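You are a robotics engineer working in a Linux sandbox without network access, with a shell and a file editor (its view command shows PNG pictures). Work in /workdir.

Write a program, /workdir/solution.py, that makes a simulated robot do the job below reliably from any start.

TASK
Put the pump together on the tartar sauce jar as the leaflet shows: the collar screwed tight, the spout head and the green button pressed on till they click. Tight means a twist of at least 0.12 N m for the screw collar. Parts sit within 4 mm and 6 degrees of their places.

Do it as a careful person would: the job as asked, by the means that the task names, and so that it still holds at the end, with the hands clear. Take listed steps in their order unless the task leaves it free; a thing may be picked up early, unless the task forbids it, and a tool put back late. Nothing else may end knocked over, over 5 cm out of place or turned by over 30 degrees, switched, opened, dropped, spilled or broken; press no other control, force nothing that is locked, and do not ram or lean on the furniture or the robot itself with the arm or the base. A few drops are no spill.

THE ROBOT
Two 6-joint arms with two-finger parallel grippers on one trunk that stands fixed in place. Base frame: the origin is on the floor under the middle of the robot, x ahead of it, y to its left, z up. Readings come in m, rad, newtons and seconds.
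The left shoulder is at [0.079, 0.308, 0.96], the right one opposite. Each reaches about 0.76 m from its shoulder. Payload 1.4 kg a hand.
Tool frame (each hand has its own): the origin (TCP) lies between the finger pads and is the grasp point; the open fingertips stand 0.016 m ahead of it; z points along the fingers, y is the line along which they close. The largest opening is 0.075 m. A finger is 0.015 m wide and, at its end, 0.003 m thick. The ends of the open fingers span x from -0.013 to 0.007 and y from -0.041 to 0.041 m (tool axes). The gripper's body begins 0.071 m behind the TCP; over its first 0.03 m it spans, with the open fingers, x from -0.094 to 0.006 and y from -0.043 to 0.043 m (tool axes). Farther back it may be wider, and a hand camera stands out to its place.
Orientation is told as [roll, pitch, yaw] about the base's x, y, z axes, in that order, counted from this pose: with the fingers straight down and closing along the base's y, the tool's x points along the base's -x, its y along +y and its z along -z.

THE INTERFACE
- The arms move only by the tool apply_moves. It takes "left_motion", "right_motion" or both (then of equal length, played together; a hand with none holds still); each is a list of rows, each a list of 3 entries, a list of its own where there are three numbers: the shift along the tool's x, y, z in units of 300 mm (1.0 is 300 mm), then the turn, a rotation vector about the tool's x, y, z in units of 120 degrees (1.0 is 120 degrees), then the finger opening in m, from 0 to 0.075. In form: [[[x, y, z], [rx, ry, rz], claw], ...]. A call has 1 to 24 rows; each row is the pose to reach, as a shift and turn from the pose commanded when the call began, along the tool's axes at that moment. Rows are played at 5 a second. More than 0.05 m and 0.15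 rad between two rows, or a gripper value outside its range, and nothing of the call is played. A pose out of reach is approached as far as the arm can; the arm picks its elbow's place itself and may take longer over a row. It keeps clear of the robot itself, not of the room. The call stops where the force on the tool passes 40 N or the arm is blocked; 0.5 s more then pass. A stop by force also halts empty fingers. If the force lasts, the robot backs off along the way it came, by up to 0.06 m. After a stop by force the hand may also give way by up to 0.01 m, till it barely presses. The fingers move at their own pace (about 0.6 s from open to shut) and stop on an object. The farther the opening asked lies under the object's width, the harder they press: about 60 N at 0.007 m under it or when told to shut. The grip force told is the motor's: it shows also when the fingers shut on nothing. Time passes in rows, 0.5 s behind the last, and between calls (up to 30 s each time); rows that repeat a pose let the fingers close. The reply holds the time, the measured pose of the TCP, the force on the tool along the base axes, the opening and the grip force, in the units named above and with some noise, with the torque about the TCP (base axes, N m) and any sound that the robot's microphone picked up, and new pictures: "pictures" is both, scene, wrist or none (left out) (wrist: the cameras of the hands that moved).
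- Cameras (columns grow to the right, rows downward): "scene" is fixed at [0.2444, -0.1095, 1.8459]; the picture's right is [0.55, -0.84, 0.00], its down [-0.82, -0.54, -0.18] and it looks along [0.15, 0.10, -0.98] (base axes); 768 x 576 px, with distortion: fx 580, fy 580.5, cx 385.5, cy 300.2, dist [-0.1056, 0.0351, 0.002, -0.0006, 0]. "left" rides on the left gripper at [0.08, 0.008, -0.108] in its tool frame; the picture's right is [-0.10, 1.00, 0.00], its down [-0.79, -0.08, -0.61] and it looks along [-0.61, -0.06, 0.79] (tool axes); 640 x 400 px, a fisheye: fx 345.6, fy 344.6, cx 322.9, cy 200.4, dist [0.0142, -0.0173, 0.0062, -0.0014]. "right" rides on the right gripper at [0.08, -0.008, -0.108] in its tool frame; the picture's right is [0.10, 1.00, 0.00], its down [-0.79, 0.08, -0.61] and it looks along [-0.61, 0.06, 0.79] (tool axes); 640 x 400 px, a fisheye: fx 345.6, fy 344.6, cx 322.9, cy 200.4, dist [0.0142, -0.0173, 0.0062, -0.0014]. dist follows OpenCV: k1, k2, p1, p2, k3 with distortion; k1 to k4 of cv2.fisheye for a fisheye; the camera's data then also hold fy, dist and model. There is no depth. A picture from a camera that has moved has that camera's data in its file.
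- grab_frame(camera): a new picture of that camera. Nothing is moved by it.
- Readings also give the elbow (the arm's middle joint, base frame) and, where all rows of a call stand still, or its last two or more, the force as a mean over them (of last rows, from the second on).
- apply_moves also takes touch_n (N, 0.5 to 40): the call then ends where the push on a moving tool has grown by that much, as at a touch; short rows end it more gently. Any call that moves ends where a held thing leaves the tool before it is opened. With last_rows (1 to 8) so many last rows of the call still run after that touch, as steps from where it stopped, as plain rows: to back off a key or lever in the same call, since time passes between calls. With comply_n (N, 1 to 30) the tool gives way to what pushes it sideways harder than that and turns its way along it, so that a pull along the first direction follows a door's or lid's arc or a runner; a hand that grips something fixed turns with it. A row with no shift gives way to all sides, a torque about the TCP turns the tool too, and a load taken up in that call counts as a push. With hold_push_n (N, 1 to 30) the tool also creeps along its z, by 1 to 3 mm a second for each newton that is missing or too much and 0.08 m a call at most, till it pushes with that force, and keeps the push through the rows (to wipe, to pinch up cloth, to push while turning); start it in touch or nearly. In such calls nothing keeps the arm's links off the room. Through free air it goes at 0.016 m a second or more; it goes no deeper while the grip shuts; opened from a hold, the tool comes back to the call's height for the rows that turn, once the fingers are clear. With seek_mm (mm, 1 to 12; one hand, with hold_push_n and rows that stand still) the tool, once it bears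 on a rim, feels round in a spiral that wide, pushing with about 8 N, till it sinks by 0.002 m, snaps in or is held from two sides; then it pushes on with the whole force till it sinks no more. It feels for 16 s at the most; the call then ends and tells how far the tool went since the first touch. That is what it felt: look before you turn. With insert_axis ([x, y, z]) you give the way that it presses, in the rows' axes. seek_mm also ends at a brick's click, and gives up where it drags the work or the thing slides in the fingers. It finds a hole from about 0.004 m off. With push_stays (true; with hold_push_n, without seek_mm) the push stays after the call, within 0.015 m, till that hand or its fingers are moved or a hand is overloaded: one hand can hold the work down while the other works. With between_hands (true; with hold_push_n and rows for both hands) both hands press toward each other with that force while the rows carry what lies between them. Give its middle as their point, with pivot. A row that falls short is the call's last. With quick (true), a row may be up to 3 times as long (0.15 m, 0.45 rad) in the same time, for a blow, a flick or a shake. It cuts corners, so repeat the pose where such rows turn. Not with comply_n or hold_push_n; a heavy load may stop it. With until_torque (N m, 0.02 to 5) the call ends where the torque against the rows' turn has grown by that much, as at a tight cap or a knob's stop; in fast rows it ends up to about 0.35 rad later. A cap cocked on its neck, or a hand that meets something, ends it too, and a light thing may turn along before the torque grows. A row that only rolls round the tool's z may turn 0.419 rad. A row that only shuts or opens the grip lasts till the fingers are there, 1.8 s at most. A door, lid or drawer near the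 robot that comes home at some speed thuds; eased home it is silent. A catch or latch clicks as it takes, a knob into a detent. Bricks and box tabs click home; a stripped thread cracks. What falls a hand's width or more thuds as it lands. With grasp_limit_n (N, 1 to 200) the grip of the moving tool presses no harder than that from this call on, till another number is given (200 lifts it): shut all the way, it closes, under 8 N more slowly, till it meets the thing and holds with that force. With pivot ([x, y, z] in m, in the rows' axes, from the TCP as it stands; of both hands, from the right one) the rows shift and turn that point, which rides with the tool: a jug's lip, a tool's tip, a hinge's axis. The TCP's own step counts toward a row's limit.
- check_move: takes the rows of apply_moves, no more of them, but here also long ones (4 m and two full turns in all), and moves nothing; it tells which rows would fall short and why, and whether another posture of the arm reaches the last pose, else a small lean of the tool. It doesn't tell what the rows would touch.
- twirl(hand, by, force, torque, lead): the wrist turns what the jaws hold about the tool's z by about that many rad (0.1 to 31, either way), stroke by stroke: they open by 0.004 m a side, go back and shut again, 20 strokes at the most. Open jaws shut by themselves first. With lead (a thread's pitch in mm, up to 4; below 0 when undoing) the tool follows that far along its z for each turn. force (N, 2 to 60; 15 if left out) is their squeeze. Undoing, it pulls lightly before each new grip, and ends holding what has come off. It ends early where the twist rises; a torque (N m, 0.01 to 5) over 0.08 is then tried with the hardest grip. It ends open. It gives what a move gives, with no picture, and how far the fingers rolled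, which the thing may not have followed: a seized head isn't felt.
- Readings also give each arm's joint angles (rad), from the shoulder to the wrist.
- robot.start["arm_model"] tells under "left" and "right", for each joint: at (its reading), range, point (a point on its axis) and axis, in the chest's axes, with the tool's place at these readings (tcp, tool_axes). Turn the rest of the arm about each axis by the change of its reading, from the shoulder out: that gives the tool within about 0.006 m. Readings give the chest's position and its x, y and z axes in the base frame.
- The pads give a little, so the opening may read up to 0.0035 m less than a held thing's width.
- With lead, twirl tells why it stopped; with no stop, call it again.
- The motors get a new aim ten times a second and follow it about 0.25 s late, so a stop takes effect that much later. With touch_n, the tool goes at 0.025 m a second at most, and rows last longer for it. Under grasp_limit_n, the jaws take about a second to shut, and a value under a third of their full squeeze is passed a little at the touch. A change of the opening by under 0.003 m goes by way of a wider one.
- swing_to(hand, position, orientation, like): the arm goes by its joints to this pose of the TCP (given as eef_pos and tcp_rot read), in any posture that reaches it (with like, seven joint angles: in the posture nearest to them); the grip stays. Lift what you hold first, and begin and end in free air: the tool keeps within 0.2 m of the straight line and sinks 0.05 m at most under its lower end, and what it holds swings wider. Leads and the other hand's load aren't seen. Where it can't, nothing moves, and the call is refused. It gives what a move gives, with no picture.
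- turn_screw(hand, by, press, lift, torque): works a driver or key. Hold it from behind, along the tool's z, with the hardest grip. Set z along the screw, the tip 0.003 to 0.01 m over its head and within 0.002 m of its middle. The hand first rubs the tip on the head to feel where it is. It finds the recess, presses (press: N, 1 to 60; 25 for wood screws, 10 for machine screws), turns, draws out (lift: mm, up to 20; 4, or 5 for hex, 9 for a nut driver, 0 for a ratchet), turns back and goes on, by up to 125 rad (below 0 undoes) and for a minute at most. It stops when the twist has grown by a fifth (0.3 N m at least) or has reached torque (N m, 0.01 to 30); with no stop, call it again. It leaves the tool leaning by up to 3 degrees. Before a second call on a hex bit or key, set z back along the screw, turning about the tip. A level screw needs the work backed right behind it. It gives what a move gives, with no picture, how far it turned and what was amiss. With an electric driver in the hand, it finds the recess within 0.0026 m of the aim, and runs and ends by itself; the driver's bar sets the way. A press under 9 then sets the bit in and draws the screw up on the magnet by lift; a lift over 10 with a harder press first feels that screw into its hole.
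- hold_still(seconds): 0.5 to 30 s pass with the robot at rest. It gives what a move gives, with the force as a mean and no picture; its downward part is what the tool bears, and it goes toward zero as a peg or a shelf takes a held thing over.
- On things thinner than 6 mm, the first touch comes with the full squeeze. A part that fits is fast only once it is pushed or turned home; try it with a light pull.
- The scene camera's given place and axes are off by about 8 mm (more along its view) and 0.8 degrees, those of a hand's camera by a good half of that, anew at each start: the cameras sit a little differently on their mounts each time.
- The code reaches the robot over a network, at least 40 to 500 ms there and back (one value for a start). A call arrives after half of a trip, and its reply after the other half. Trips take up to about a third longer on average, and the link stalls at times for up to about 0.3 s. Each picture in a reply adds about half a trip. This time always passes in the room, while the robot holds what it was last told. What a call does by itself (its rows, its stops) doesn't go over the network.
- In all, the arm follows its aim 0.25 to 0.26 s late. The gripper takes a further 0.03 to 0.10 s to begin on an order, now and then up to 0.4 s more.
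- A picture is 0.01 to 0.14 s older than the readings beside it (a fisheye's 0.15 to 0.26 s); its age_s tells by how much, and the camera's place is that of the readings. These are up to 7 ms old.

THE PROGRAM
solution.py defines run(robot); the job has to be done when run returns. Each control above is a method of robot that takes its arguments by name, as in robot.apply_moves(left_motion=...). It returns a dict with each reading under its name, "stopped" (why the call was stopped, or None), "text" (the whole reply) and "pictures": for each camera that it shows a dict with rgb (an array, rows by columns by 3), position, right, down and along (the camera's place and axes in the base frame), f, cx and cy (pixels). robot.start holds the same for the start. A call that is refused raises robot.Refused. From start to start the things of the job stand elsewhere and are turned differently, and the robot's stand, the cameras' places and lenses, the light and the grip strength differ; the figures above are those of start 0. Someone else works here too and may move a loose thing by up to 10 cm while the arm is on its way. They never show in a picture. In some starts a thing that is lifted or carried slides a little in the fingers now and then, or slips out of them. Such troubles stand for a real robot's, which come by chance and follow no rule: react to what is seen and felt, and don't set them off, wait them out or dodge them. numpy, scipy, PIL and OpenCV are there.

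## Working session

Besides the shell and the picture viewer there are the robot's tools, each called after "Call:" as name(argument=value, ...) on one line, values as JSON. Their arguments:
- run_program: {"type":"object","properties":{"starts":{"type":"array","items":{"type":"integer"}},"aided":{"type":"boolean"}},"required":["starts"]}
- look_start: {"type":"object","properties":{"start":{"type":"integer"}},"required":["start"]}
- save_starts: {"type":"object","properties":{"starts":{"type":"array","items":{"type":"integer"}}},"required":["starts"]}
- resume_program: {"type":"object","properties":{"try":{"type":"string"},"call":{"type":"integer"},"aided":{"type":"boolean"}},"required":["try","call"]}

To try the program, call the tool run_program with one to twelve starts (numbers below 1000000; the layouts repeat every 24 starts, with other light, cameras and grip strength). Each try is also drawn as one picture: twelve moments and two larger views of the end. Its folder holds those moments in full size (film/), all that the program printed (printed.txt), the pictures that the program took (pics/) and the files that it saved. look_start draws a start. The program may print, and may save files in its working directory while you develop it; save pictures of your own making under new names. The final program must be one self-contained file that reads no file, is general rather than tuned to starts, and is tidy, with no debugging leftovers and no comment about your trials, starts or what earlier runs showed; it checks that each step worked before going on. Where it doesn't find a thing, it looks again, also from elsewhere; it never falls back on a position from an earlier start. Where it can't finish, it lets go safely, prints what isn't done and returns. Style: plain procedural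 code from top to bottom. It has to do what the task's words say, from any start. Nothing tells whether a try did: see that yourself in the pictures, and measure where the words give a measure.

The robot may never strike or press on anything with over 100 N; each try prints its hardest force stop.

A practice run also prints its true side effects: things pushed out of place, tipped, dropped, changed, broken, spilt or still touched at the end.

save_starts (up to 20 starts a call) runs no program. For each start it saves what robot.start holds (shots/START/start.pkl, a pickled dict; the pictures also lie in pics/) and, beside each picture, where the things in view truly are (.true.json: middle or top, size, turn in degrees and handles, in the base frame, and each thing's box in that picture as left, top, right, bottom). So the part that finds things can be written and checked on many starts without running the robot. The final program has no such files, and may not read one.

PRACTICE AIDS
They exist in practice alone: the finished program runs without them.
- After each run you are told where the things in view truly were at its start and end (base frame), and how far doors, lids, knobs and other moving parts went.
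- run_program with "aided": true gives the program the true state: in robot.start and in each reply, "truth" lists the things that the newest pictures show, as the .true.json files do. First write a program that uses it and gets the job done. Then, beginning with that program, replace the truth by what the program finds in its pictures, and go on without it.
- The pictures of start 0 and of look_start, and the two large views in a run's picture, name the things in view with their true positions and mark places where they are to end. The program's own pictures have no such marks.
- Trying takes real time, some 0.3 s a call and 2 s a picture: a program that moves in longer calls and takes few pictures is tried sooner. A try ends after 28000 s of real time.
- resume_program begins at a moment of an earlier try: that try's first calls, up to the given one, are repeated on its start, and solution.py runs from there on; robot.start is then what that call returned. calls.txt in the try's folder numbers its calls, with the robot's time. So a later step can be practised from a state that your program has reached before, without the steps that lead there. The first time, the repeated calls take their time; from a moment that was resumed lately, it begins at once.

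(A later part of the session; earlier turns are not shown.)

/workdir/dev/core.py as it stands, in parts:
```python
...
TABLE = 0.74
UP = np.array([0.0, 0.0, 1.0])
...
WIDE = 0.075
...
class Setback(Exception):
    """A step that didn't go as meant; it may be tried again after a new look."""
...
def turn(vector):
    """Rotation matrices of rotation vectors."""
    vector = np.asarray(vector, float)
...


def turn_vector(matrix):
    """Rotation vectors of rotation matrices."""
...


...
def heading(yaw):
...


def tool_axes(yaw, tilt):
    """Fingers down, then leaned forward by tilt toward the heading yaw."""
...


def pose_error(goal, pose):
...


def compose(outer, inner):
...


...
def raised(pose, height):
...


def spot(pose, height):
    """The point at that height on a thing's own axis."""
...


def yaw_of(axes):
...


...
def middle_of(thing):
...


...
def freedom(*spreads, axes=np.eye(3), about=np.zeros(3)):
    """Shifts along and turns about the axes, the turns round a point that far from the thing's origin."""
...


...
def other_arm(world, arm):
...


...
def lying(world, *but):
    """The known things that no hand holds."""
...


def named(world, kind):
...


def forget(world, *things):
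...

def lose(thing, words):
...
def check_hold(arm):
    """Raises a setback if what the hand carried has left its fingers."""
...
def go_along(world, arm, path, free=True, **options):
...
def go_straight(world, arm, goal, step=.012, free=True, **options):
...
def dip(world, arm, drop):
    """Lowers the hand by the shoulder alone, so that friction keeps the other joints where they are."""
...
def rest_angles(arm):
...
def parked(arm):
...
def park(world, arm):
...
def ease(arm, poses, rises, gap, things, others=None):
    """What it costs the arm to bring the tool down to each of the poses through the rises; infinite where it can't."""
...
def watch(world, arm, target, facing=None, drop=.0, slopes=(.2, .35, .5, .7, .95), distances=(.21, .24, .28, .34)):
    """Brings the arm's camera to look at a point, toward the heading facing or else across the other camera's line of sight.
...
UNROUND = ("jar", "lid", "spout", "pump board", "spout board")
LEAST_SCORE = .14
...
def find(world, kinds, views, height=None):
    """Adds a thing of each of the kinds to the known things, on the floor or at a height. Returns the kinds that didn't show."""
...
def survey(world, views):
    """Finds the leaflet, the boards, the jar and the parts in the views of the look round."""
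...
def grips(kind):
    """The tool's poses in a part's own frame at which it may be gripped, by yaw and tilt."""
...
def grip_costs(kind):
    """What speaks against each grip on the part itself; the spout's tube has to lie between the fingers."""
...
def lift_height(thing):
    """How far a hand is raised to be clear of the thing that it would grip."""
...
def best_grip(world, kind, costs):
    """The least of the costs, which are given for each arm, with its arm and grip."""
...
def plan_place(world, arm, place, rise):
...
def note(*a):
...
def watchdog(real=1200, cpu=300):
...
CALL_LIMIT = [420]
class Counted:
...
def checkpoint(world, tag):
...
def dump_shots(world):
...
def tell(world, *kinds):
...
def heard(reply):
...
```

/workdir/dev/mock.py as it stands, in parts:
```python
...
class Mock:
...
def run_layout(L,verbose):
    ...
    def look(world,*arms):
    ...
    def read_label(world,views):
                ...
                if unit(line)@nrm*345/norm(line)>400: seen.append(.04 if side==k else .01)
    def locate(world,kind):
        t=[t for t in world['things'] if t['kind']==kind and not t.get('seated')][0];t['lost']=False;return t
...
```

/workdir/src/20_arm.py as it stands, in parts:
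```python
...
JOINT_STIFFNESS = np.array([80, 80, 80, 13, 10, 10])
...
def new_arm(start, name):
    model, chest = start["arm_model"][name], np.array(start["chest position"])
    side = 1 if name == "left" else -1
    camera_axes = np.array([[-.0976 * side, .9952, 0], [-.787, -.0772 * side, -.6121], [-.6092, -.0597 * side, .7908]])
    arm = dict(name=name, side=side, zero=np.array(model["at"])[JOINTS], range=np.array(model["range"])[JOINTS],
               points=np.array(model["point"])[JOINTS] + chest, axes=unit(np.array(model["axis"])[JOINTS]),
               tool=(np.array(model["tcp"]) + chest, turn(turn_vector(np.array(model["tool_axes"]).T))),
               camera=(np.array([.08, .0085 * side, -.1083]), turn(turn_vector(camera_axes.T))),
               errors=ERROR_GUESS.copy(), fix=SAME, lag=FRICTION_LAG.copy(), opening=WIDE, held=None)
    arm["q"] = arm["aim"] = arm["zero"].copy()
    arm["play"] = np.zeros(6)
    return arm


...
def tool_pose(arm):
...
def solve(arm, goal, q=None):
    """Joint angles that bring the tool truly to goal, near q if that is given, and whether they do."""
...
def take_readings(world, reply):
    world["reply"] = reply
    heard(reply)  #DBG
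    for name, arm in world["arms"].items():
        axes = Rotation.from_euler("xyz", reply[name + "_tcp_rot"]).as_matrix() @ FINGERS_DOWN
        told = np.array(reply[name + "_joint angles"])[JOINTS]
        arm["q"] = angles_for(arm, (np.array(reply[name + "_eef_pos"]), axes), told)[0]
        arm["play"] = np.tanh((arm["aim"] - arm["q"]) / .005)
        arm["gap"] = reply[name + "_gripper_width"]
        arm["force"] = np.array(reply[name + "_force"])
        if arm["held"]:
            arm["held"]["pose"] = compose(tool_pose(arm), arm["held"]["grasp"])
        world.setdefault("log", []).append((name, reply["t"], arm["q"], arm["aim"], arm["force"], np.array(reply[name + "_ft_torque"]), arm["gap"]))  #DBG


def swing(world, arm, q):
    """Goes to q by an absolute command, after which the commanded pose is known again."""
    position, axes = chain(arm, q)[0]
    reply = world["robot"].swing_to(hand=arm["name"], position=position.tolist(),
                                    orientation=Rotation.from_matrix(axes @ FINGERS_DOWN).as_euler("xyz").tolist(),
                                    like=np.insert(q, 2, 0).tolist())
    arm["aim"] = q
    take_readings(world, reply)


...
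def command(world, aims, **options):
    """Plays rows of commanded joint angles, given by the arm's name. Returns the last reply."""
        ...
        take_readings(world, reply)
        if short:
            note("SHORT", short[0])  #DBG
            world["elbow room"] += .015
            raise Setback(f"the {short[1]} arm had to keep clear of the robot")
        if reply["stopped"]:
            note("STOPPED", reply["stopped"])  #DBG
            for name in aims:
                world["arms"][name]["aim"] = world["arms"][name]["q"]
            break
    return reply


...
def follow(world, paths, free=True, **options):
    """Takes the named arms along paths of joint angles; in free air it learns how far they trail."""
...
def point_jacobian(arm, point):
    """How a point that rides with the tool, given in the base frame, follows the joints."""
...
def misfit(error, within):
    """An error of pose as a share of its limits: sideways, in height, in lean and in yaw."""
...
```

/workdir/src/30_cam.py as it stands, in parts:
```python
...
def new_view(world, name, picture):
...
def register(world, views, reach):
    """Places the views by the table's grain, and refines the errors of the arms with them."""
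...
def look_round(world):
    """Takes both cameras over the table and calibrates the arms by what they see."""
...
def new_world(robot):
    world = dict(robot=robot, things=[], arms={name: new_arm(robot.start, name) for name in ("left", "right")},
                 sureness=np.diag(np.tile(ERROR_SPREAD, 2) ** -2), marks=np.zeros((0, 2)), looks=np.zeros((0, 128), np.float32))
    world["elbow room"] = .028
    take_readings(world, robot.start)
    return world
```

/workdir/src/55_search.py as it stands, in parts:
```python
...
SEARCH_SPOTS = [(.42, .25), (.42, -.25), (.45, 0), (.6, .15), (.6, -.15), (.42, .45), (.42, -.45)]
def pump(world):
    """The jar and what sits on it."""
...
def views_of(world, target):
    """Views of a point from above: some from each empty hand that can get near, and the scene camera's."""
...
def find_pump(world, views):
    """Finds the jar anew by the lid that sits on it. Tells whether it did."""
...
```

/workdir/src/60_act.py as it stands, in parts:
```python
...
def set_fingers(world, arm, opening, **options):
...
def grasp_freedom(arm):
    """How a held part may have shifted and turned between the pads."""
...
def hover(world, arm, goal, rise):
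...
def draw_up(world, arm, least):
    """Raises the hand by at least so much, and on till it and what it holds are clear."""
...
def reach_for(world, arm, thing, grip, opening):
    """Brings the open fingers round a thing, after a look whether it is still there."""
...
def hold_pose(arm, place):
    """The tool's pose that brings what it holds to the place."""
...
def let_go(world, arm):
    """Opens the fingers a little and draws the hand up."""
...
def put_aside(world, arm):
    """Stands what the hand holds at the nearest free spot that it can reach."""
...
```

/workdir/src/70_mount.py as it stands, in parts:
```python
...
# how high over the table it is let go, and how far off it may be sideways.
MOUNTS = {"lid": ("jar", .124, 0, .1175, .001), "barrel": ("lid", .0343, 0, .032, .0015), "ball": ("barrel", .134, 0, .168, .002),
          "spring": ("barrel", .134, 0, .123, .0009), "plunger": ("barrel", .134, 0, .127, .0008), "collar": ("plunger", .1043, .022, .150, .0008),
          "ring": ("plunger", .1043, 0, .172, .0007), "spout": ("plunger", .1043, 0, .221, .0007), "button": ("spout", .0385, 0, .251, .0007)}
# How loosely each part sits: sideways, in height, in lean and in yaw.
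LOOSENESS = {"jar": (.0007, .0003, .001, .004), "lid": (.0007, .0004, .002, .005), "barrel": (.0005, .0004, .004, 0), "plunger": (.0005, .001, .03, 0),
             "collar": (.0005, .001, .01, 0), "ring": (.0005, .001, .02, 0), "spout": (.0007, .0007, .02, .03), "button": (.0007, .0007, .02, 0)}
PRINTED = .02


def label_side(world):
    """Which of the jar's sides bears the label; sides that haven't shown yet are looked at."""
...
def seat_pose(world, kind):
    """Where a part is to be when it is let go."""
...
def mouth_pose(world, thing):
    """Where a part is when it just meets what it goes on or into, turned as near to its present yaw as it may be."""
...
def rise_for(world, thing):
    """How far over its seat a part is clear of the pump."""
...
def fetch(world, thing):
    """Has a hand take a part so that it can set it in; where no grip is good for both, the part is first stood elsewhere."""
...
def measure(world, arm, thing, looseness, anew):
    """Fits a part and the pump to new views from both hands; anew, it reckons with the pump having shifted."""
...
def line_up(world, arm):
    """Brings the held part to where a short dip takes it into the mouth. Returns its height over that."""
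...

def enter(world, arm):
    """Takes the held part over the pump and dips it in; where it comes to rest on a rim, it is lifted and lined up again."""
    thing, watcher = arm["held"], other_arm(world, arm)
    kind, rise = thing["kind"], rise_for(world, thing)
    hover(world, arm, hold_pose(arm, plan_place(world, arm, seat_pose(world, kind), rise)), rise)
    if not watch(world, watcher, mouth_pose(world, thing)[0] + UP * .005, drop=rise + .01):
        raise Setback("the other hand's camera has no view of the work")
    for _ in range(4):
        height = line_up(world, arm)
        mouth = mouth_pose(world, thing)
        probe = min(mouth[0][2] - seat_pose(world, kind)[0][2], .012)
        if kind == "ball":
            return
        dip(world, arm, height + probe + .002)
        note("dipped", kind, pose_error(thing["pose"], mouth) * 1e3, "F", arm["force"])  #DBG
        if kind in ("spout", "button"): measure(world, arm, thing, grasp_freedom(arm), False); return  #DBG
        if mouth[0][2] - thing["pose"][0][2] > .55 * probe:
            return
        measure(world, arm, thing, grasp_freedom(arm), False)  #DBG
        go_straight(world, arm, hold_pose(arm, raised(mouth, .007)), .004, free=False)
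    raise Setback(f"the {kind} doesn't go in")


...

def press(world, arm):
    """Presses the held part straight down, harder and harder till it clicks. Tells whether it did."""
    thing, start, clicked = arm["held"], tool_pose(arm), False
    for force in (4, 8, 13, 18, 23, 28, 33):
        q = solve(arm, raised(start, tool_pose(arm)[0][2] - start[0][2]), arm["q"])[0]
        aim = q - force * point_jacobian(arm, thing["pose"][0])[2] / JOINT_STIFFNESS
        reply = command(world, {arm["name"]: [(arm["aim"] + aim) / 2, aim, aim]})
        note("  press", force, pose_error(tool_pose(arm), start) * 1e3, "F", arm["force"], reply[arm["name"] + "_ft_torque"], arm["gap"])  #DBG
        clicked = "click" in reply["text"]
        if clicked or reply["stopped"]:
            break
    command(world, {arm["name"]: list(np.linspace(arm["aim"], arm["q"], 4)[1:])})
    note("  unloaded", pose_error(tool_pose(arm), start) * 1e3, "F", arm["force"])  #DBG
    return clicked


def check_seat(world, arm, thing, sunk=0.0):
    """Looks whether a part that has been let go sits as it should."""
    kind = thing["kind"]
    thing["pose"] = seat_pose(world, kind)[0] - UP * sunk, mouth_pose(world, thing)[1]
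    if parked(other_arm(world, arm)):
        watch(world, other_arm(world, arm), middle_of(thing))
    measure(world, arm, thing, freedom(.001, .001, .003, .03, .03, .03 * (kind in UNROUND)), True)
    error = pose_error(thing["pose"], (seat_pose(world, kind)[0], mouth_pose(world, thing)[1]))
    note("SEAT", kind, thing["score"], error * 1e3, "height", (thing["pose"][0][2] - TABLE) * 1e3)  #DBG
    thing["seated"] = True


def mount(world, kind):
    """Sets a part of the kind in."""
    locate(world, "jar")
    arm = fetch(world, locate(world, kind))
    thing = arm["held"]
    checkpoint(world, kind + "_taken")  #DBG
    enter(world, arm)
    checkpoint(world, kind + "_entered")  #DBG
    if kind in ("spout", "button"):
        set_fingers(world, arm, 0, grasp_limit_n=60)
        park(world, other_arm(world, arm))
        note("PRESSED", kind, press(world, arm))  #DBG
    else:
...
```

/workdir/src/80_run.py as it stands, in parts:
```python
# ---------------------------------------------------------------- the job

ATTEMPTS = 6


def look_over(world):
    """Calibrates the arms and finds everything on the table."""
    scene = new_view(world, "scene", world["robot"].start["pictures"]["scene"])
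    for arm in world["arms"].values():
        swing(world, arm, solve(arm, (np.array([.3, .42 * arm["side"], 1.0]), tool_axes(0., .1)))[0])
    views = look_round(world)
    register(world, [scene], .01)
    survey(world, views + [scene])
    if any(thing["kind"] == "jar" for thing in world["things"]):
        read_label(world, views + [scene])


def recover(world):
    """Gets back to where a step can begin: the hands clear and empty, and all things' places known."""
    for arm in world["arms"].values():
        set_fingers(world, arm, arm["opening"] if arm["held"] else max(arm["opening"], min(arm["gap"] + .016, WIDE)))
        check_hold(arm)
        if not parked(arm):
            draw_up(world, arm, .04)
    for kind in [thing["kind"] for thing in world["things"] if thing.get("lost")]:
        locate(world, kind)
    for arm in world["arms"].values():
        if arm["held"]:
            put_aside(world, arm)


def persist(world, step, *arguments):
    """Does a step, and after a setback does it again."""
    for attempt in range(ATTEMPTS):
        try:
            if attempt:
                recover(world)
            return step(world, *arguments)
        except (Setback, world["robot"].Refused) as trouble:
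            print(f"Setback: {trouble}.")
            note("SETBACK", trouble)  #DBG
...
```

```bash
cd /workdir; python3 - <<'E'
p='src/70_mount.py'; s=open(p).read()
a=s.index('MOUNTS = {'); b=s.index('# How loosely each part sits')
s=s[:a]+'''MOUNTS = {"lid": ("jar", .124, 0, .118, .001), "barrel": ("lid", .0343, .005, .0345, .001), "ball": ("barrel", .134, 0, .168, .002),
          "spring": ("barrel", .134, 0, .123, .0009), "plunger": ("barrel", .134, 0, .125, .0008), "collar": ("plunger", .1043, .022, .152, .0008),
          "ring": ("plunger", .1043, 0, .172, .0007), "spout": ("plunger", .1043, 0, .221, .0007), "button": ("spout", .0385, 0, .251, .0007)}
'''+s[b:]
s=s.replace("PRINTED = .02\n","PRINTED = .02\nPITCH, THREAD = .003, .0094\nTIGHT = .3\n")
a=s.index('def enter(')
s=s[:a]+'''def press(world, arm):
    """Presses the held part straight down, harder and harder till it clicks."""
    thing, clicks = arm["held"], world["clicks"]
    set_fingers(world, arm, 0, grasp_limit_n=60)
    park(world, other_arm(world, arm))
    start = tool_pose(arm)
    for force in (5, 9, 14, 19, 24, 29, 33, 37):
        q = solve(arm, raised(start, tool_pose(arm)[0][2] - start[0][2]), arm["q"])[0]
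        aim = q - force * point_jacobian(arm, thing["pose"][0])[2] / JOINT_STIFFNESS
        reply = command(world, {arm["name"]: [(arm["aim"] + aim) / 2, aim, aim]})
        note("  press", force, pose_error(tool_pose(arm), start) * 1e3, "F", arm["force"], reply[arm["name"] + "_ft_torque"], arm["gap"])  #DBG
        if world["clicks"] > clicks or reply["stopped"]:
            break
    command(world, {arm["name"]: list(np.linspace(arm["aim"], arm["q"], 4)[1:])})
    note("  unloaded", pose_error(tool_pose(arm), start) * 1e3, "F", arm["force"], "height", (thing["pose"][0][2] - TABLE) * 1e3)  #DBG


def enter(world, arm):
    """Takes the held part over the pump and dips it in, or presses it on; where it rests on a rim, it is lifted and lined up again."""
    thing, watcher, clicks = arm["held"], other_arm(world, arm), world["clicks"]
    kind, rise = thing["kind"], rise_for(world, thing)
    hover(world, arm, hold_pose(arm, plan_place(world, arm, seat_pose(world, kind), rise)), rise)
    for count in range(4):
        if (not count or parked(watcher)) and not watch(world, watcher, mouth_pose(world, thing)[0] + UP * .005, drop=rise + .01):
            raise Setback("the other hand's camera has no view of the work")
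        height = line_up(world, arm)
        mouth = mouth_pose(world, thing)
        probe = min(mouth[0][2] - seat_pose(world, kind)[0][2], .012)
        if kind == "ball":
            return
        dip(world, arm, height + probe + .002)
        note("dipped", kind, pose_error(thing["pose"], mouth) * 1e3, "F", arm["force"])  #DBG
        if kind in ("spout", "button"):
            measure(world, arm, thing, grasp_freedom(arm) * .4, False)  #DBG
            note("  depth", pose_error(thing["pose"], mouth_pose(world, thing)) * 1e3, "height", (thing["pose"][0][2] - TABLE) * 1e3)  #DBG
            if world["clicks"] == clicks:
                press(world, arm)
            if world["clicks"] > clicks:
                return
            watch(world, watcher, mouth[0], drop=.01); measure(world, arm, thing, grasp_freedom(arm), True)  #DBG
            note("  NO CLICK depth", pose_error(thing["pose"], mouth_pose(world, thing)) * 1e3, "height", (thing["pose"][0][2] - TABLE) * 1e3)  #DBG
            if mouth[0][2] - thing["pose"][0][2] > .005: return  #DBG
        elif mouth[0][2] - thing["pose"][0][2] > .55 * probe:
            return
        go_straight(world, arm, hold_pose(arm, raised(mouth, .007)), .004, free=False)
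    raise Setback(f"the {kind} doesn't go in")


def wobble(world, arm, goal, lean):
    """Leads the held part round in a cone about the mouth while it presses lightly toward goal, which levers a caught edge off the rim."""
    base, height = MOUNTS[arm["held"]["kind"]][:2]
    pivot = spot(named(world, base)["pose"], height)
    leans = heading(np.arange(15) * np.pi / 5) * lean * np.r_[.5, np.ones(12), .5, 0][:, None]
    go_along(world, arm, list(solve(arm, hold_pose(arm, compose((pivot, turn(leans)), (goal[0] - pivot, goal[1]))), arm["q"])[0]), free=False)


def lower(world, arm):
    """Slides the held part down to its seat, in short steps at first; where it catches, it is wobbled free."""
    thing, step, lean = arm["held"], .008, .05
    seat = seat_pose(world, thing["kind"])[0], mouth_pose(world, thing)[1]
    for _ in range(14):
        height, lag = thing["pose"][0][2] - seat[0][2], arm["lag"].copy()
        if height < .008:
            if thing["kind"] != "spring":
                dip(world, arm, max(height, 0) + .003)
            note("touched", thing["kind"], pose_error(thing["pose"], seat) * 1e3, "F", arm["force"])  #DBG
            return
        goal = raised(seat, max(height - step, .003))
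        go_straight(world, arm, hold_pose(arm, goal), .005)
        error, step = pose_error(thing["pose"], goal), min(2 * step, .025)
        note("  lowered", thing["kind"], height * 1e3, error * 1e3, "F", arm["force"], (arm["aim"] - arm["q"]) * 1e3)  #DBG
        if error[2] > .0045 and goal[0][2] + error[2] - seat[0][2] > .008:
            if lean > .1:
                break
            arm["lag"] = lag
            wobble(world, arm, raised(goal, error[2] - .006), lean)
            note("  WOBBLED", lean, pose_error(thing["pose"], raised(goal, error[2])) * 1e3, "F", arm["force"])  #DBG
            step, lean = .008, lean + .015
    raise Setback(f"the {thing['kind']} doesn't slide down")


def check_seat(world, arm, thing, sunk=0.0):
    """Looks whether a part that has been let go sits as it should."""
    kind = thing["kind"]
    thing["pose"] = seat_pose(world, kind)[0] - UP * sunk, mouth_pose(world, thing)[1]
    if parked(other_arm(world, arm)):
        watch(world, other_arm(world, arm), middle_of(thing))
    measure(world, arm, thing, freedom(.001, .001, .003, .03, .03, .03 * (kind in UNROUND)), True)
    error = pose_error(thing["pose"], (seat_pose(world, kind)[0] - UP * sunk, mouth_pose(world, thing)[1]))
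    note("SEAT", kind, thing["score"], error * 1e3, "height", (thing["pose"][0][2] - TABLE) * 1e3)  #DBG
    if thing["score"] < LEAST_SCORE:
        lose(thing, f"the {kind} isn't at its place")
    if misfit(error, np.array([.005, .006, .09, .15])) > 1:
        raise Setback(f"the {kind} doesn't sit right")
    thing["seated"] = True


def peek(world, arm):
    """A view straight down into the barrel."""
    target = spot(named(world, "barrel")["pose"], .134)
    for arm in (arm, other_arm(world, arm)):
        if watch(world, arm, target, np.arctan2(*(target - arm["points"][0])[1::-1]), slopes=(1.57,), distances=(.18, .2, .23)):
            views = look(world, arm)
            views[0]["fitted"] = [dict(t) for t in world["things"]]; note("PEEK", len(world["shots"]) - 1)  #DBG
            return views
        park(world, arm)


def mount(world, kind):
    """Sets a part of the kind in."""
    locate(world, "jar")
    arm = fetch(world, locate(world, kind))
    thing = arm["held"]
    checkpoint(world, kind + "_taken")  #DBG
    enter(world, arm)
    if kind not in ("spout", "button"):
        lower(world, arm)
    if kind in ("ball", "spring"):
        forget(world, thing)
    let_go(world, arm)
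    if kind not in ("ball", "spring"):
        check_seat(world, arm, thing)
    if kind in ("barrel", "ball", "spring"): peek(world, arm); tell(world, "ball", "spring")  #DBG


def screw_path(arm, axis, start, angles):
    """The joint angles that take the tool from start down the thread, clockwise by each of the angles."""
    angles = np.reshape(angles, (-1, 1))
    return list(solve(arm, compose((axis - UP * PITCH * angles / 2 / np.pi, turn(-angles * UP)), (start[0] - axis, start[1])))[0])


def holds_twist(world, arm, axis):
    """Twists the gripped collar on by small steps, and tells whether it stands up to the twist that makes it tight."""
    for _ in range(8):
        step = screw_path(arm, axis, tool_pose(arm), .025)[0] - solve(arm, tool_pose(arm), arm["q"])[0]
        twist = command(world, {arm["name"]: [arm["aim"] + step] * 3})[arm["name"] + "_ft_torque"][2]
        note("  twist", twist, yaw_of(tool_pose(arm)[1]) * 1e3, arm["force"])  #DBG
        if twist > TIGHT:
            break
    command(world, {arm["name"]: [arm["q"]] * 2})
    return twist > TIGHT


def tighten(world):
    """Screws the collar on, stroke by stroke, till the twist tells that it is tight."""
    collar, arms = named(world, "collar"), list(world["arms"].values())
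    collar["pose"] = collar["pose"][0], np.eye(3)
    costs = [ease(arm, compose(collar["pose"], grips("collar")), (0, .02), WIDE - .004, lying(world)) + grip_costs("collar") for arm in arms]
    above = [ease(arm, compose(collar["pose"], grips("collar")), (lift_height(collar),), WIDE, lying(world)) for arm in arms]
    cost, arm, grip = best_grip(world, "collar", np.max([np.roll(costs, steps, 1) for steps in range(7)], 0) + .3 * np.array(above))
    if not np.isfinite(cost):
        raise Setback("the collar can't be reached to turn it")
    park(world, other_arm(world, arm))
    reach_for(world, arm, collar, grip, WIDE)
    axis, tight = collar["pose"][0], False
    start = compose((axis, np.eye(3)), grip)
    for stroke in range(18):
        set_fingers(world, arm, 0, grasp_limit_n=15)
        if not .045 < arm["gap"] < .056:
            raise Setback("the fingers missed the collar")
        held = tool_pose(arm)
        reply = follow(world, {arm["name"]: screw_path(arm, axis, raised(held, -.001), np.linspace(0, np.pi / 2, 14)[1:])}, free=False, until_torque=.2)
        turned = -turn_vector(tool_pose(arm)[1] @ held[1].T)[2]
        note("stroke", stroke, turned, "from", pose_error(held, start) * 1e3, "F", arm["force"], reply[arm["name"] + "_ft_torque"], arm["gap"])  #DBG
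        tight = reply["stopped"] and holds_twist(world, arm, axis)
        set_fingers(world, arm, WIDE)
        if tight:
            break
        start = raised(start, -PITCH * turned / 2 / np.pi)
        go_along(world, arm, screw_path(arm, axis, start, np.linspace(turned, 0, int(turned / .13) + 2)[1:]))
    draw_up(world, arm, .05)
    check_seat(world, arm, collar, THREAD)
    if not tight:
        raise Setback("the collar doesn't get tight")
'''
open(p,'w').write(s)

p='src/20_arm.py'; s=open(p).read()
s=s.replace('''    heard(reply)  #DBG
''','''    world["clicks"] += "click" in "".join(re.findall("heard:.*", reply["text"]))
    heard(reply)  #DBG
''')
s=s.replace('''    arm["aim"] = q
    take_readings''','''    arm.update(aim=q, astray=False)
    take_readings''')
s=s.replace('''                world["arms"][name]["aim"] = world["arms"][name]["q"]
''','''                world["arms"][name].update(aim=world["arms"][name]["q"], astray=True)
''')
s=s.replace("opening=WIDE, held=None)","opening=WIDE, held=None, astray=True)")
open(p,'w').write(s)
p='src/30_cam.py'; s=open(p).read()
s=s.replace('''    world["elbow room"] = .028
''','''    world.update({"elbow room": .028, "clicks": 0})
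''')
open(p,'w').write(s)

open('src/80_run.py','w').write('''
# ---------------------------------------------------------------- the job

ATTEMPTS = 6
PARTS = ["lid", "barrel", "ball", "spring", "plunger", "collar", "ring", "ring", "spout", "button"]


def look_over(world):
    """Calibrates the arms and finds what there is on the table."""
    scene = new_view(world, "scene", world["robot"].start["pictures"]["scene"])
    for arm in world["arms"].values():
        swing(world, arm, solve(arm, (np.array([.3, .42 * arm["side"], 1.0]), tool_axes(0., .1)))[0])
    views = look_round(world)
    register(world, [scene], .01)
    survey(world, views + [scene])
    if any(thing["kind"] == "jar" for thing in world["things"]):
        read_label(world, views + [scene])


def find_the_rest(world):
    """Searches for the things that haven't shown yet."""
    for kind in ["jar"] + PARTS:
        if sum(thing["kind"] == kind for thing in world["things"]) < max(PARTS.count(kind), 1):
            search(world, kind)


def recover(world):
    """Gets back to where a step can begin: the hands clear and empty, and all things' places known."""
    for arm in world["arms"].values():
        set_fingers(world, arm, arm["opening"] if arm["held"] else max(arm["opening"], min(arm["gap"] + .016, WIDE)))
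        check_hold(arm)
        if not parked(arm):
            draw_up(world, arm, .04)
    for thing in [thing for thing in world["things"] if thing.get("lost")]:
        search(world, thing["kind"], thing)
    for arm in world["arms"].values():
        if arm["held"]:
            put_aside(world, arm)


def persist(world, step, *arguments):
    """Does a step, and after a setback does it again."""
    for attempt in range(ATTEMPTS):
        try:
            if attempt:
                recover(world)
            for arm in world["arms"].values():
                if arm["astray"] and step is not look_over:
                    park(world, arm)
                    swing(world, arm, rest_angles(arm))
            return step(world, *arguments)
        except (Setback, world["robot"].Refused) as trouble:
            print(f"Setback: {trouble}.")
            note("SETBACK", trouble)  #DBG
    raise Setback("it went wrong each time")


def stand_back(world):
    """Leaves the hands empty and clear of the work, as far as can be."""
    for arm in world["arms"].values():
        for step in (put_aside, let_go, park):
            try:
                if arm["held"] or step is park:
                    step(world, arm)
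            except (Setback, world["robot"].Refused) as trouble:
                print(f"Setback: {trouble}.")


def run(robot):
    robot = Counted(robot)  #DBG
    world = new_world(robot)
    steps = [("looking the table over", look_over), ("finding all parts", find_the_rest), ("drawing the jar near", bring_jar)]
    for kind in PARTS:
        steps.append((f"setting the {kind} in", mount, kind))
        if kind == "collar":
            steps.append(("screwing the collar tight", tighten))
    try:
        while steps:
            persist(world, *steps[0][1:])
            checkpoint(world, steps[0][0].replace(" ", "_"))  #DBG
            steps.pop(0)
        print("The pump is together.")
    except Setback:
        print("Not done: " + ", ".join(step[0] for step in steps) + ".")
    finally:
        dump_shots(world)  #DBG
        stand_back(world)
''')

p='src/55_search.py'; s=open(p).read()
a=s.index('def locate(')
s=s[:a]+'''def search(world, kind, lost=None):
    """Looks for a thing of the kind, first where it was lost and then all over the table."""
    views, covered = [], kind == "jar" and len(pump(world)) > 1
    if not covered:
        forget(world, lost)
    for x, y in ([lost["pose"][0][:2]] if lost else []) + SEARCH_SPOTS:
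        views += views_of(world, np.array([x, y, TABLE + (.17 if kind == "jar" else .05)]))
        if find_pump(world, views) if covered else not find(world, [kind], views):
            if any(thing["kind"] == "jar" for thing in world["things"]):
                read_label(world, views)
            return lost if covered else world["things"][-1]
    raise Setback(f"the {kind} can't be found")


def locate(world, kind):
    """A thing of the kind that isn't set in yet; if none is known, it is searched for."""
    known = [thing for thing in world["things"] if thing["kind"] == kind and not thing.get("seated")]
    return known[0] if known else search(world, kind)
'''
open(p,'w').write(s)
E
cat > dev/t_job.py <<'E'
ATTEMPTS = 3
CALL_LIMIT[0] = 520
_run = run
def run(robot):
    watchdog(3300, 1000)
    try: _run(robot)
    except TimeoutError as e: print("TIMEOUT", e)
E
cat dev/mock.py
```

```text
import sys,time,os,traceback
os.environ["OMP_NUM_THREADS"]=os.environ["OPENBLAS_NUM_THREADS"]="1"
from data import *
import core
exec(open('/workdir/dev/t_job.py').read(),core.__dict__)
GAP={'lid':.0426,'barrel':.0297,'collar':.0514,'plunger':.0107,'ring':.0249,'spring':.0211,'ball':.0123,'spout':.029,'button':.036,'jar':.002}
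class Mock:
    Refused=KeyError
    def __init__(s,w):
        s.w=w;s.q={n:a['q'].copy() for n,a in w['arms'].items()};s.aim={n:a['aim'].copy() for n,a in w['arms'].items()};s.gap={n:WIDE for n in s.q};s.t=0;s.n=0;s.pics=0;s.rng=np.random.default_rng(0);s.twist=0;s.shut={}
    def reply(s,stopped=None,text=''):
        r=dict(t=s.t,stopped=stopped,text=text,pictures={})
        for n,a in s.w['arms'].items():
            p,R=chain(a,s.q[n])[0]
            r.update({n+'_eef_pos':p,n+'_tcp_rot':Rotation.from_matrix(R@FINGERS_DOWN).as_euler('xyz'),n+'_joint angles':np.insert(s.q[n],2,0),n+'_gripper_width':s.gap[n],n+'_force':np.zeros(3),n+'_ft_torque':np.zeros(3),n+'_gripper_force':0})
        return r
    def apply_moves(s,**k):
        s.n+=1;stopped=None;text=''
        for n,a in s.w['arms'].items():
            rows=k.get(n+'_motion')
            if not rows: continue
            assert len(rows)<=24
            base=chain(a,s.aim[n])[0];last=base
            for sh,tu,op in rows:
                P=compose(base,(np.array(sh)*.3,turn(np.array(tu)*np.radians(120))));e=pose_error(P,last);last=P
                assert norm(e[:3])<=.05 and norm(e[3:])<=.15 and 0<=op<=WIDE,(e,op)
                s.aim[n]=angles_for(a,P,s.aim[n])[0]
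                s.q[n]=np.clip(s.q[n],s.aim[n]-FRICTION_LAG[1],s.aim[n]-FRICTION_LAG[0])
                if k.get('until_torque'):
                    s.twist+=.1
                    if s.twist>5: stopped='torque';s.aim[n]=s.q[n].copy();break
            if op==0:
                p=compose(true_pose(a,s.q[n]),(PINCH,np.eye(3)))[0]
                if not s.shut.get(n):
                    T=[t for t in s.w['things'] if t['kind'] in GAP]
                    t=a['held'] or (min(T,key=lambda t:distance([t],p)+ (0.004 if t.get('seated') and t['kind']!='collar' else 0)) if T else None)
                    s.gap[n]=GAP[t['kind']] if t and (a['held'] or distance([t],p)<.005) else 0
            else: s.gap[n]=op
            s.shut[n]=op==0
            if a['held'] and a['held']['kind'] in('spout','button') and s.hard: text='click'
        if 'grasp_limit_n' in k: s.hard=k['grasp_limit_n']>50
        s.t+=.2*len(rows if rows else k.get('left_motion'))+.9
        return s.reply(stopped,text)
    hard=False
    def swing_to(s,hand,like,**k):
        s.aim[hand]=np.array(like)[JOINTS];s.q[hand]=s.aim[hand].copy();s.n+=1;s.t+=2
        return s.reply()
def run_layout(L,verbose):
    w,views,T=true_world(L);things,_,behind=pickle.load(open('/workdir/dev/found/%d.pkl'%L,'rb'))
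    for t in things: t.pop('print',None)
    w['elbow room']=.028;w['things']=things;w['behind']=behind;log=[]
    core.note=(lambda *a:print(*[round(float(x),4) if isinstance(x,(float,np.floating)) else x for x in a])) if verbose else lambda *a:log.append(a)
    for n,a in w['arms'].items():
        x,y,z,yaw,tilt,lean,_=LOOKOUTS[-1 if a['side']>0 else 0]
        a['q']=a['aim']=solve(a,(np.array([x,y*a['side'],z]),tool_axes(yaw*a['side'],tilt)))[0];a['held']=None;a['opening']=WIDE;a['lag']=FRICTION_LAG.copy()
    m=w['robot']=Mock(w);take_readings(w,m.reply())
    REAL['read_label'](w,views)
    jar=named(w,'jar');tj=[t for t in T if t['kind']=='jar'][0];k=int(round(wrap(yaw_of(tj['pose'][1])-yaw_of(jar['pose'][1]))/np.pi*2))%4
    def look(world,*arms):
        m.pics+=len(arms);m.t+=1.1
        return [dict(name=a['name'],pose=compose(tool_pose(a),a['camera']),ties=50) for a in arms]
    def fit(things,*a,**k):
        for t in things: t.update(score=.5,seen=100)
    def read_label(world,views):
        jar=named(world,'jar')
        for side,seen in enumerate(jar.setdefault('print',[[],[],[],[]])):
            nrm=-(jar['pose'][1]@turn(UP*side*np.pi/2))[:,1]
            for v in views:
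                line=v['pose'][0]-spot(jar['pose'],.06)-nrm*.053
                if unit(line)@nrm*345/norm(line)>400: seen.append(.04 if side==k else .01)
    def locate(world,kind):
        t=[t for t in world['things'] if t['kind']==kind and not t.get('seated')][0];t['lost']=False;return t
    core.look,core.fit,core.read_label,core.locate=look,fit,read_label,locate
    t0=time.process_time();ok='OK'
    try: core.job(w)
    except Setback as e: ok='FAIL %s'%e
    except Exception: ok='CRASH';traceback.print_exc()
    print('L',L,ok,'sim %.0f calls %d pics %d cpu %.0f'%(m.t,m.n,m.pics,time.process_time()-t0))
    print('    goal',[(np.round(a[1][:2],2).tolist(),round(float(a[5]),2),round(float(a[6]),2)) for a in log if a[0]=='jar goal'][:1],'drags',[(a[1],round(float(a[3].min()),1)) for a in log if a[0]=='DRAG'],'clear',[(a[1],round(float(a[2]),1)) for a in log if a[0]=='CLEAR'])
    print('    ',*['%s:%s%.1f%s'%(a[1],a[3][0],a[2],'>%.1f'%a[5] if np.isfinite(a[5]) else '') for a in log if a[0]=='FETCH'])
    bad=[round(float(a[4])*1e3) for a in log if a[0]=='travel' and a[4]<-.002]
    if bad: print('     spare',bad)
    sys.stdout.flush()
REAL=dict(read_label=core.read_label)
if __name__=='__main__':
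    v='-v' in sys.argv
    for L in [int(a) for a in sys.argv[1:] if a!='-v']: run_layout(L,v)
```

```bash
cd /workdir && ls && ls src dev && wc -l src/* && cat dev/build.sh && cat dev/t_job.py && cat dev/dbg.py && cat dev/mock.py
```

```text
__pycache__
dev
pics
runs
shots
solution.py
src
start0
dev:
b1.py
b2.py
b3.py
b4.py
build.sh
cam.py
col.py
core.py
data.py
dbg.py
dims.py
explore1.py
explore2.py
explore3.py
f1.py
f2.py
fine.py
fingers.py
fingers2.py
fitcal.py
found
g1.py
g2.py
guard.pkl
k1.py
kin.py
lag.py
lay.py
ld.py
leaf.py
mkworld.py
mock.py
nud.py
ov.py
sfm.py
sheet.py
shots.py
sp.py
t1.py
t2.py
t3.py
t_e1.py
t_e2.py
t_e3.py
t_e4.py
t_e5.py
t_e6.py
t_j.py
t_job.py
t_m1.py
t_plan.py
t_survey.py
tau.py
vc.py
vw.py

src:
10_base.py
20_arm.py
25_shapes.py
30_cam.py
35_fit.py
40_move.py
45_find.py
50_plan.py
55_search.py
60_act.py
65_jar.py
70_mount.py
80_run.py
   100 src/10_base.py
   248 src/20_arm.py
   127 src/25_shapes.py
   287 src/30_cam.py
   117 src/35_fit.py
   235 src/40_move.py
   246 src/45_find.py
   118 src/50_plan.py
    63 src/55_search.py
   126 src/60_act.py
   102 src/65_jar.py
   287 src/70_mount.py
    87 src/80_run.py
  2143 total
#!/bin/bash
# usage: build.sh [test file]   (dev build: core + debug helpers + optional test main)
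cd /workdir; cat src/*.py dev/dbg.py > dev/core.py; cat dev/core.py "$@" > solution.py; python3 -m py_compile solution.py
ATTEMPTS = 3
CALL_LIMIT[0] = 520
_run = run
def run(robot):
    watchdog(3300, 1000)
    try: _run(robot)
    except TimeoutError as e: print("TIMEOUT", e)
import time as _time, pickle as _pickle, os as _os
np.set_printoptions(suppress=True, precision=2, linewidth=200)
_LOG = None
def note(*a):
    global _LOG
    if _os.environ.get("NOTE_STDOUT"):
        print(*[round(float(x), 4) if isinstance(x, (float, np.floating)) else x for x in a]); return
    if _LOG is None: _LOG = open("notes.txt", "a")
    print(*[round(float(x), 4) if isinstance(x, (float, np.floating)) else x for x in a], file=_LOG, flush=True)
def dump(name, thing):
    _pickle.dump(thing, open(name + ".pkl", "wb"))
def bare(world):
    return {k: v for k, v in world.items() if k not in ("robot", "reply")}
def resume(robot, path):
    got = _pickle.load(open("/workdir/runs/" + path + ".pkl", "rb"))
    world = got[0] if isinstance(got, tuple) else got
    world["robot"] = Counted(robot, world.get("n", 0))
    for a in world["arms"].values(): a.setdefault("fix", SAME)
    world.setdefault("elbow room", .028)
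    take_readings(world, robot.start)
    return world
import signal as _signal
def _late(*a): raise TimeoutError("watchdog")
def watchdog(real=1200, cpu=300):
    _signal.signal(_signal.SIGALRM, _late); _signal.alarm(real)
    _signal.signal(_signal.SIGPROF, _late); _signal.setitimer(_signal.ITIMER_PROF, cpu)
if "/runs/" in _os.getcwd(): watchdog()

CALL_LIMIT = [420]
class Counted:
    def __init__(s, robot, n=0): s._r, s.n, s.start, s.Refused = robot, n, robot.start, robot.Refused
    def __getattr__(s, k):
        f = getattr(s._r, k)
        def g(**a):
            s.n += 1
            if s.n > CALL_LIMIT[0]: raise TimeoutError("too many calls")
            r = f(**a)
            if "/runs/" in _os.getcwd():
                known = ("left_", "right_", "chest ", "t:", "truth")
                extra = [l for l in r.get("text", "").split("\n") if l.strip() and not l.startswith(known)]
                with open("texts.txt", "a") as out: print(s.n, k, r.get("t"), {x: y for x, y in a.items() if "motion" not in x and k != "swing_to"}, [len(y) for x, y in a.items() if "motion" in x], " | ".join(extra)[:400], file=out)
            return r
        return g
def checkpoint(world, tag):
    n = getattr(world["robot"], "n", 0)
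    note("CHECKPOINT", tag, "call", n, "t", world["reply"]["t"], "cpu", _time.process_time())
    if "/runs/" in _os.getcwd(): dump(f"cp{n}_{tag}", dict({k: v for k, v in bare(world).items() if k not in ("shots", "log", "views")}, n=n))
def dump_shots(world):
    keep = ("rgb", "pose", "name", "f", "fy", "cx", "cy", "dist", "model", "arms", "q", "play", "gap", "truth", "fitted", "ties", "t", "given", "aim")
    dump("shots", dict(bare(world), views=None, shots=[{k: v[k] for k in keep if k in v} for v in world.get("shots", [])]))
KIND={'steel sauce jar':'jar','square jar lid':'lid','pump barrel':'barrel','valve ball':'ball','pump spring':'spring','pump plunger':'plunger','portion ring':'ring','screw collar':'collar','spout head':'spout','push button':'button','grey pump board':'pump board','grey spout board':'spout board'}
def tell(world, *kinds):
    r = world["reply"]
    if r.get("truth"): note("   truth", [(KIND[t["name"]], t["centre"], t["foot_top_z"], t["tilt"], t["yaw"]) for t in r.get("truth", []) if t["name"] in KIND and (KIND[t["name"]] in kinds or not kinds and t["centre"][2] > .79)])

def heard(reply):
    text = reply.get("text", "")
    lines = [l for l in text.split("\n") if any(w in l.lower() for w in ("click", "sound", "thud", "crack", "heard", "microphone"))]
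    if lines: note("HEARD", reply["t"], lines)
import sys,time,os,traceback
os.environ["OMP_NUM_THREADS"]=os.environ["OPENBLAS_NUM_THREADS"]="1"
from data import *
import core
exec(open('/workdir/dev/t_job.py').read(),core.__dict__)
GAP={'lid':.0426,'barrel':.0297,'collar':.0514,'plunger':.0107,'ring':.0249,'spring':.0211,'ball':.0123,'spout':.029,'button':.036,'jar':.002}
class Mock:
    Refused=KeyError
    def __init__(s,w):
        s.w=w;s.q={n:a['q'].copy() for n,a in w['arms'].items()};s.aim={n:a['aim'].copy() for n,a in w['arms'].items()};s.gap={n:WIDE for n in s.q};s.t=0;s.n=0;s.pics=0;s.rng=np.random.default_rng(0);s.twist=0;s.shut={}
    def reply(s,stopped=None,text=''):
        r=dict(t=s.t,stopped=stopped,text=text,pictures={})
        for n,a in s.w['arms'].items():
            p,R=chain(a,s.q[n])[0]
            r.update({n+'_eef_pos':p,n+'_tcp_rot':Rotation.from_matrix(R@FINGERS_DOWN).as_euler('xyz'),n+'_joint angles':np.insert(s.q[n],2,0),n+'_gripper_width':s.gap[n],n+'_force':np.zeros(3),n+'_ft_torque':np.zeros(3),n+'_gripper_force':0})
        return r
    def apply_moves(s,**k):
        s.n+=1;stopped=None;text=''
        for n,a in s.w['arms'].items():
            rows=k.get(n+'_motion')
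            if not rows: continue
            assert len(rows)<=24
            base=chain(a,s.aim[n])[0];last=base
            for sh,tu,op in rows:
                P=compose(base,(np.array(sh)*.3,turn(np.array(tu)*np.radians(120))));e=pose_error(P,last);last=P
                assert norm(e[:3])<=.05 and norm(e[3:])<=.15 and 0<=op<=WIDE,(e,op)
                s.aim[n]=angles_for(a,P,s.aim[n])[0]
                s.q[n]=np.clip(s.q[n],s.aim[n]-FRICTION_LAG[1],s.aim[n]-FRICTION_LAG[0])
                if k.get('until_torque'):
                    s.twist+=.1
                    if s.twist>5: stopped='torque';s.aim[n]=s.q[n].copy();break
            if op==0:
                p=compose(true_pose(a,s.q[n]),(PINCH,np.eye(3)))[0]
                if not s.shut.get(n):
                    T=[t for t in s.w['things'] if t['kind'] in GAP]
                    t=a['held'] or (min(T,key=lambda t:distance([t],p)+ (0.004 if t.get('seated') and t['kind']!='collar' else 0)) if T else None)
                    s.gap[n]=GAP[t['kind']] if t and (a['held'] or distance([t],p)<.005) else 0
            else: s.gap[n]=op
            s.shut[n]=op==0
            if a['held'] and a['held']['kind'] in('spout','button') and s.hard: text='click'
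        if 'grasp_limit_n' in k: s.hard=k['grasp_limit_n']>50
        s.t+=.2*len(rows if rows else k.get('left_motion'))+.9
        return s.reply(stopped,text)
    hard=False
    def swing_to(s,hand,like,**k):
        s.aim[hand]=np.array(like)[JOINTS];s.q[hand]=s.aim[hand].copy();s.n+=1;s.t+=2
        return s.reply()
def run_layout(L,verbose):
    w,views,T=true_world(L);things,_,behind=pickle.load(open('/workdir/dev/found/%d.pkl'%L,'rb'))
    for t in things: t.pop('print',None)
    w['elbow room']=.028;w['things']=things;w['behind']=behind;log=[]
    core.note=(lambda *a:print(*[round(float(x),4) if isinstance(x,(float,np.floating)) else x for x in a])) if verbose else lambda *a:log.append(a)
    for n,a in w['arms'].items():
        x,y,z,yaw,tilt,lean,_=LOOKOUTS[-1 if a['side']>0 else 0]
        a['q']=a['aim']=solve(a,(np.array([x,y*a['side'],z]),tool_axes(yaw*a['side'],tilt)))[0];a['held']=None;a['opening']=WIDE;a['lag']=FRICTION_LAG.copy()
    m=w['robot']=Mock(w);take_readings(w,m.reply())
    REAL['read_label'](w,views)
    jar=named(w,'jar');tj=[t for t in T if t['kind']=='jar'][0];k=int(round(wrap(yaw_of(tj['pose'][1])-yaw_of(jar['pose'][1]))/np.pi*2))%4
    def look(world,*arms):
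        m.pics+=len(arms);m.t+=1.1
        return [dict(name=a['name'],pose=compose(tool_pose(a),a['camera']),ties=50) for a in arms]
    def fit(things,*a,**k):
        for t in things: t.update(score=.5,seen=100)
    def read_label(world,views):
        jar=named(world,'jar')
        for side,seen in enumerate(jar.setdefault('print',[[],[],[],[]])):
            nrm=-(jar['pose'][1]@turn(UP*side*np.pi/2))[:,1]
            for v in views:
                line=v['pose'][0]-spot(jar['pose'],.06)-nrm*.053
                if unit(line)@nrm*345/norm(line)>400: seen.append(.04 if side==k else .01)
    def locate(world,kind):
        t=[t for t in world['things'] if t['kind']==kind and not t.get('seated')][0];t['lost']=False;return t
    core.look,core.fit,core.read_label,core.locate=look,fit,read_label,locate
    t0=time.process_time();ok='OK'
    try: core.job(w)
    except Setback as e: ok='FAIL %s'%e
    except Exception: ok='CRASH';traceback.print_exc()
    print('L',L,ok,'sim %.0f calls %d pics %d cpu %.0f'%(m.t,m.n,m.pics,time.process_time()-t0))
    print('    goal',[(np.round(a[1][:2],2).tolist(),round(float(a[5]),2),round(float(a[6]),2)) for a in log if a[0]=='jar goal'][:1],'drags',[(a[1],round(float(a[3].min()),1)) for a in log if a[0]=='DRAG'],'clear',[(a[1],round(float(a[2]),1)) for a in log if a[0]=='CLEAR'])
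    print('    ',*['%s:%s%.1f%s'%(a[1],a[3][0],a[2],'>%.1f'%a[5] if np.isfinite(a[5]) else '') for a in log if a[0]=='FETCH'])
    bad=[round(float(a[4])*1e3) for a in log if a[0]=='travel' and a[4]<-.002]
    if bad: print('     spare',bad)
    sys.stdout.flush()
REAL=dict(read_label=core.read_label)
if __name__=='__main__':
    v='-v' in sys.argv
    for L in [int(a) for a in sys.argv[1:] if a!='-v']: run_layout(L,v)
```

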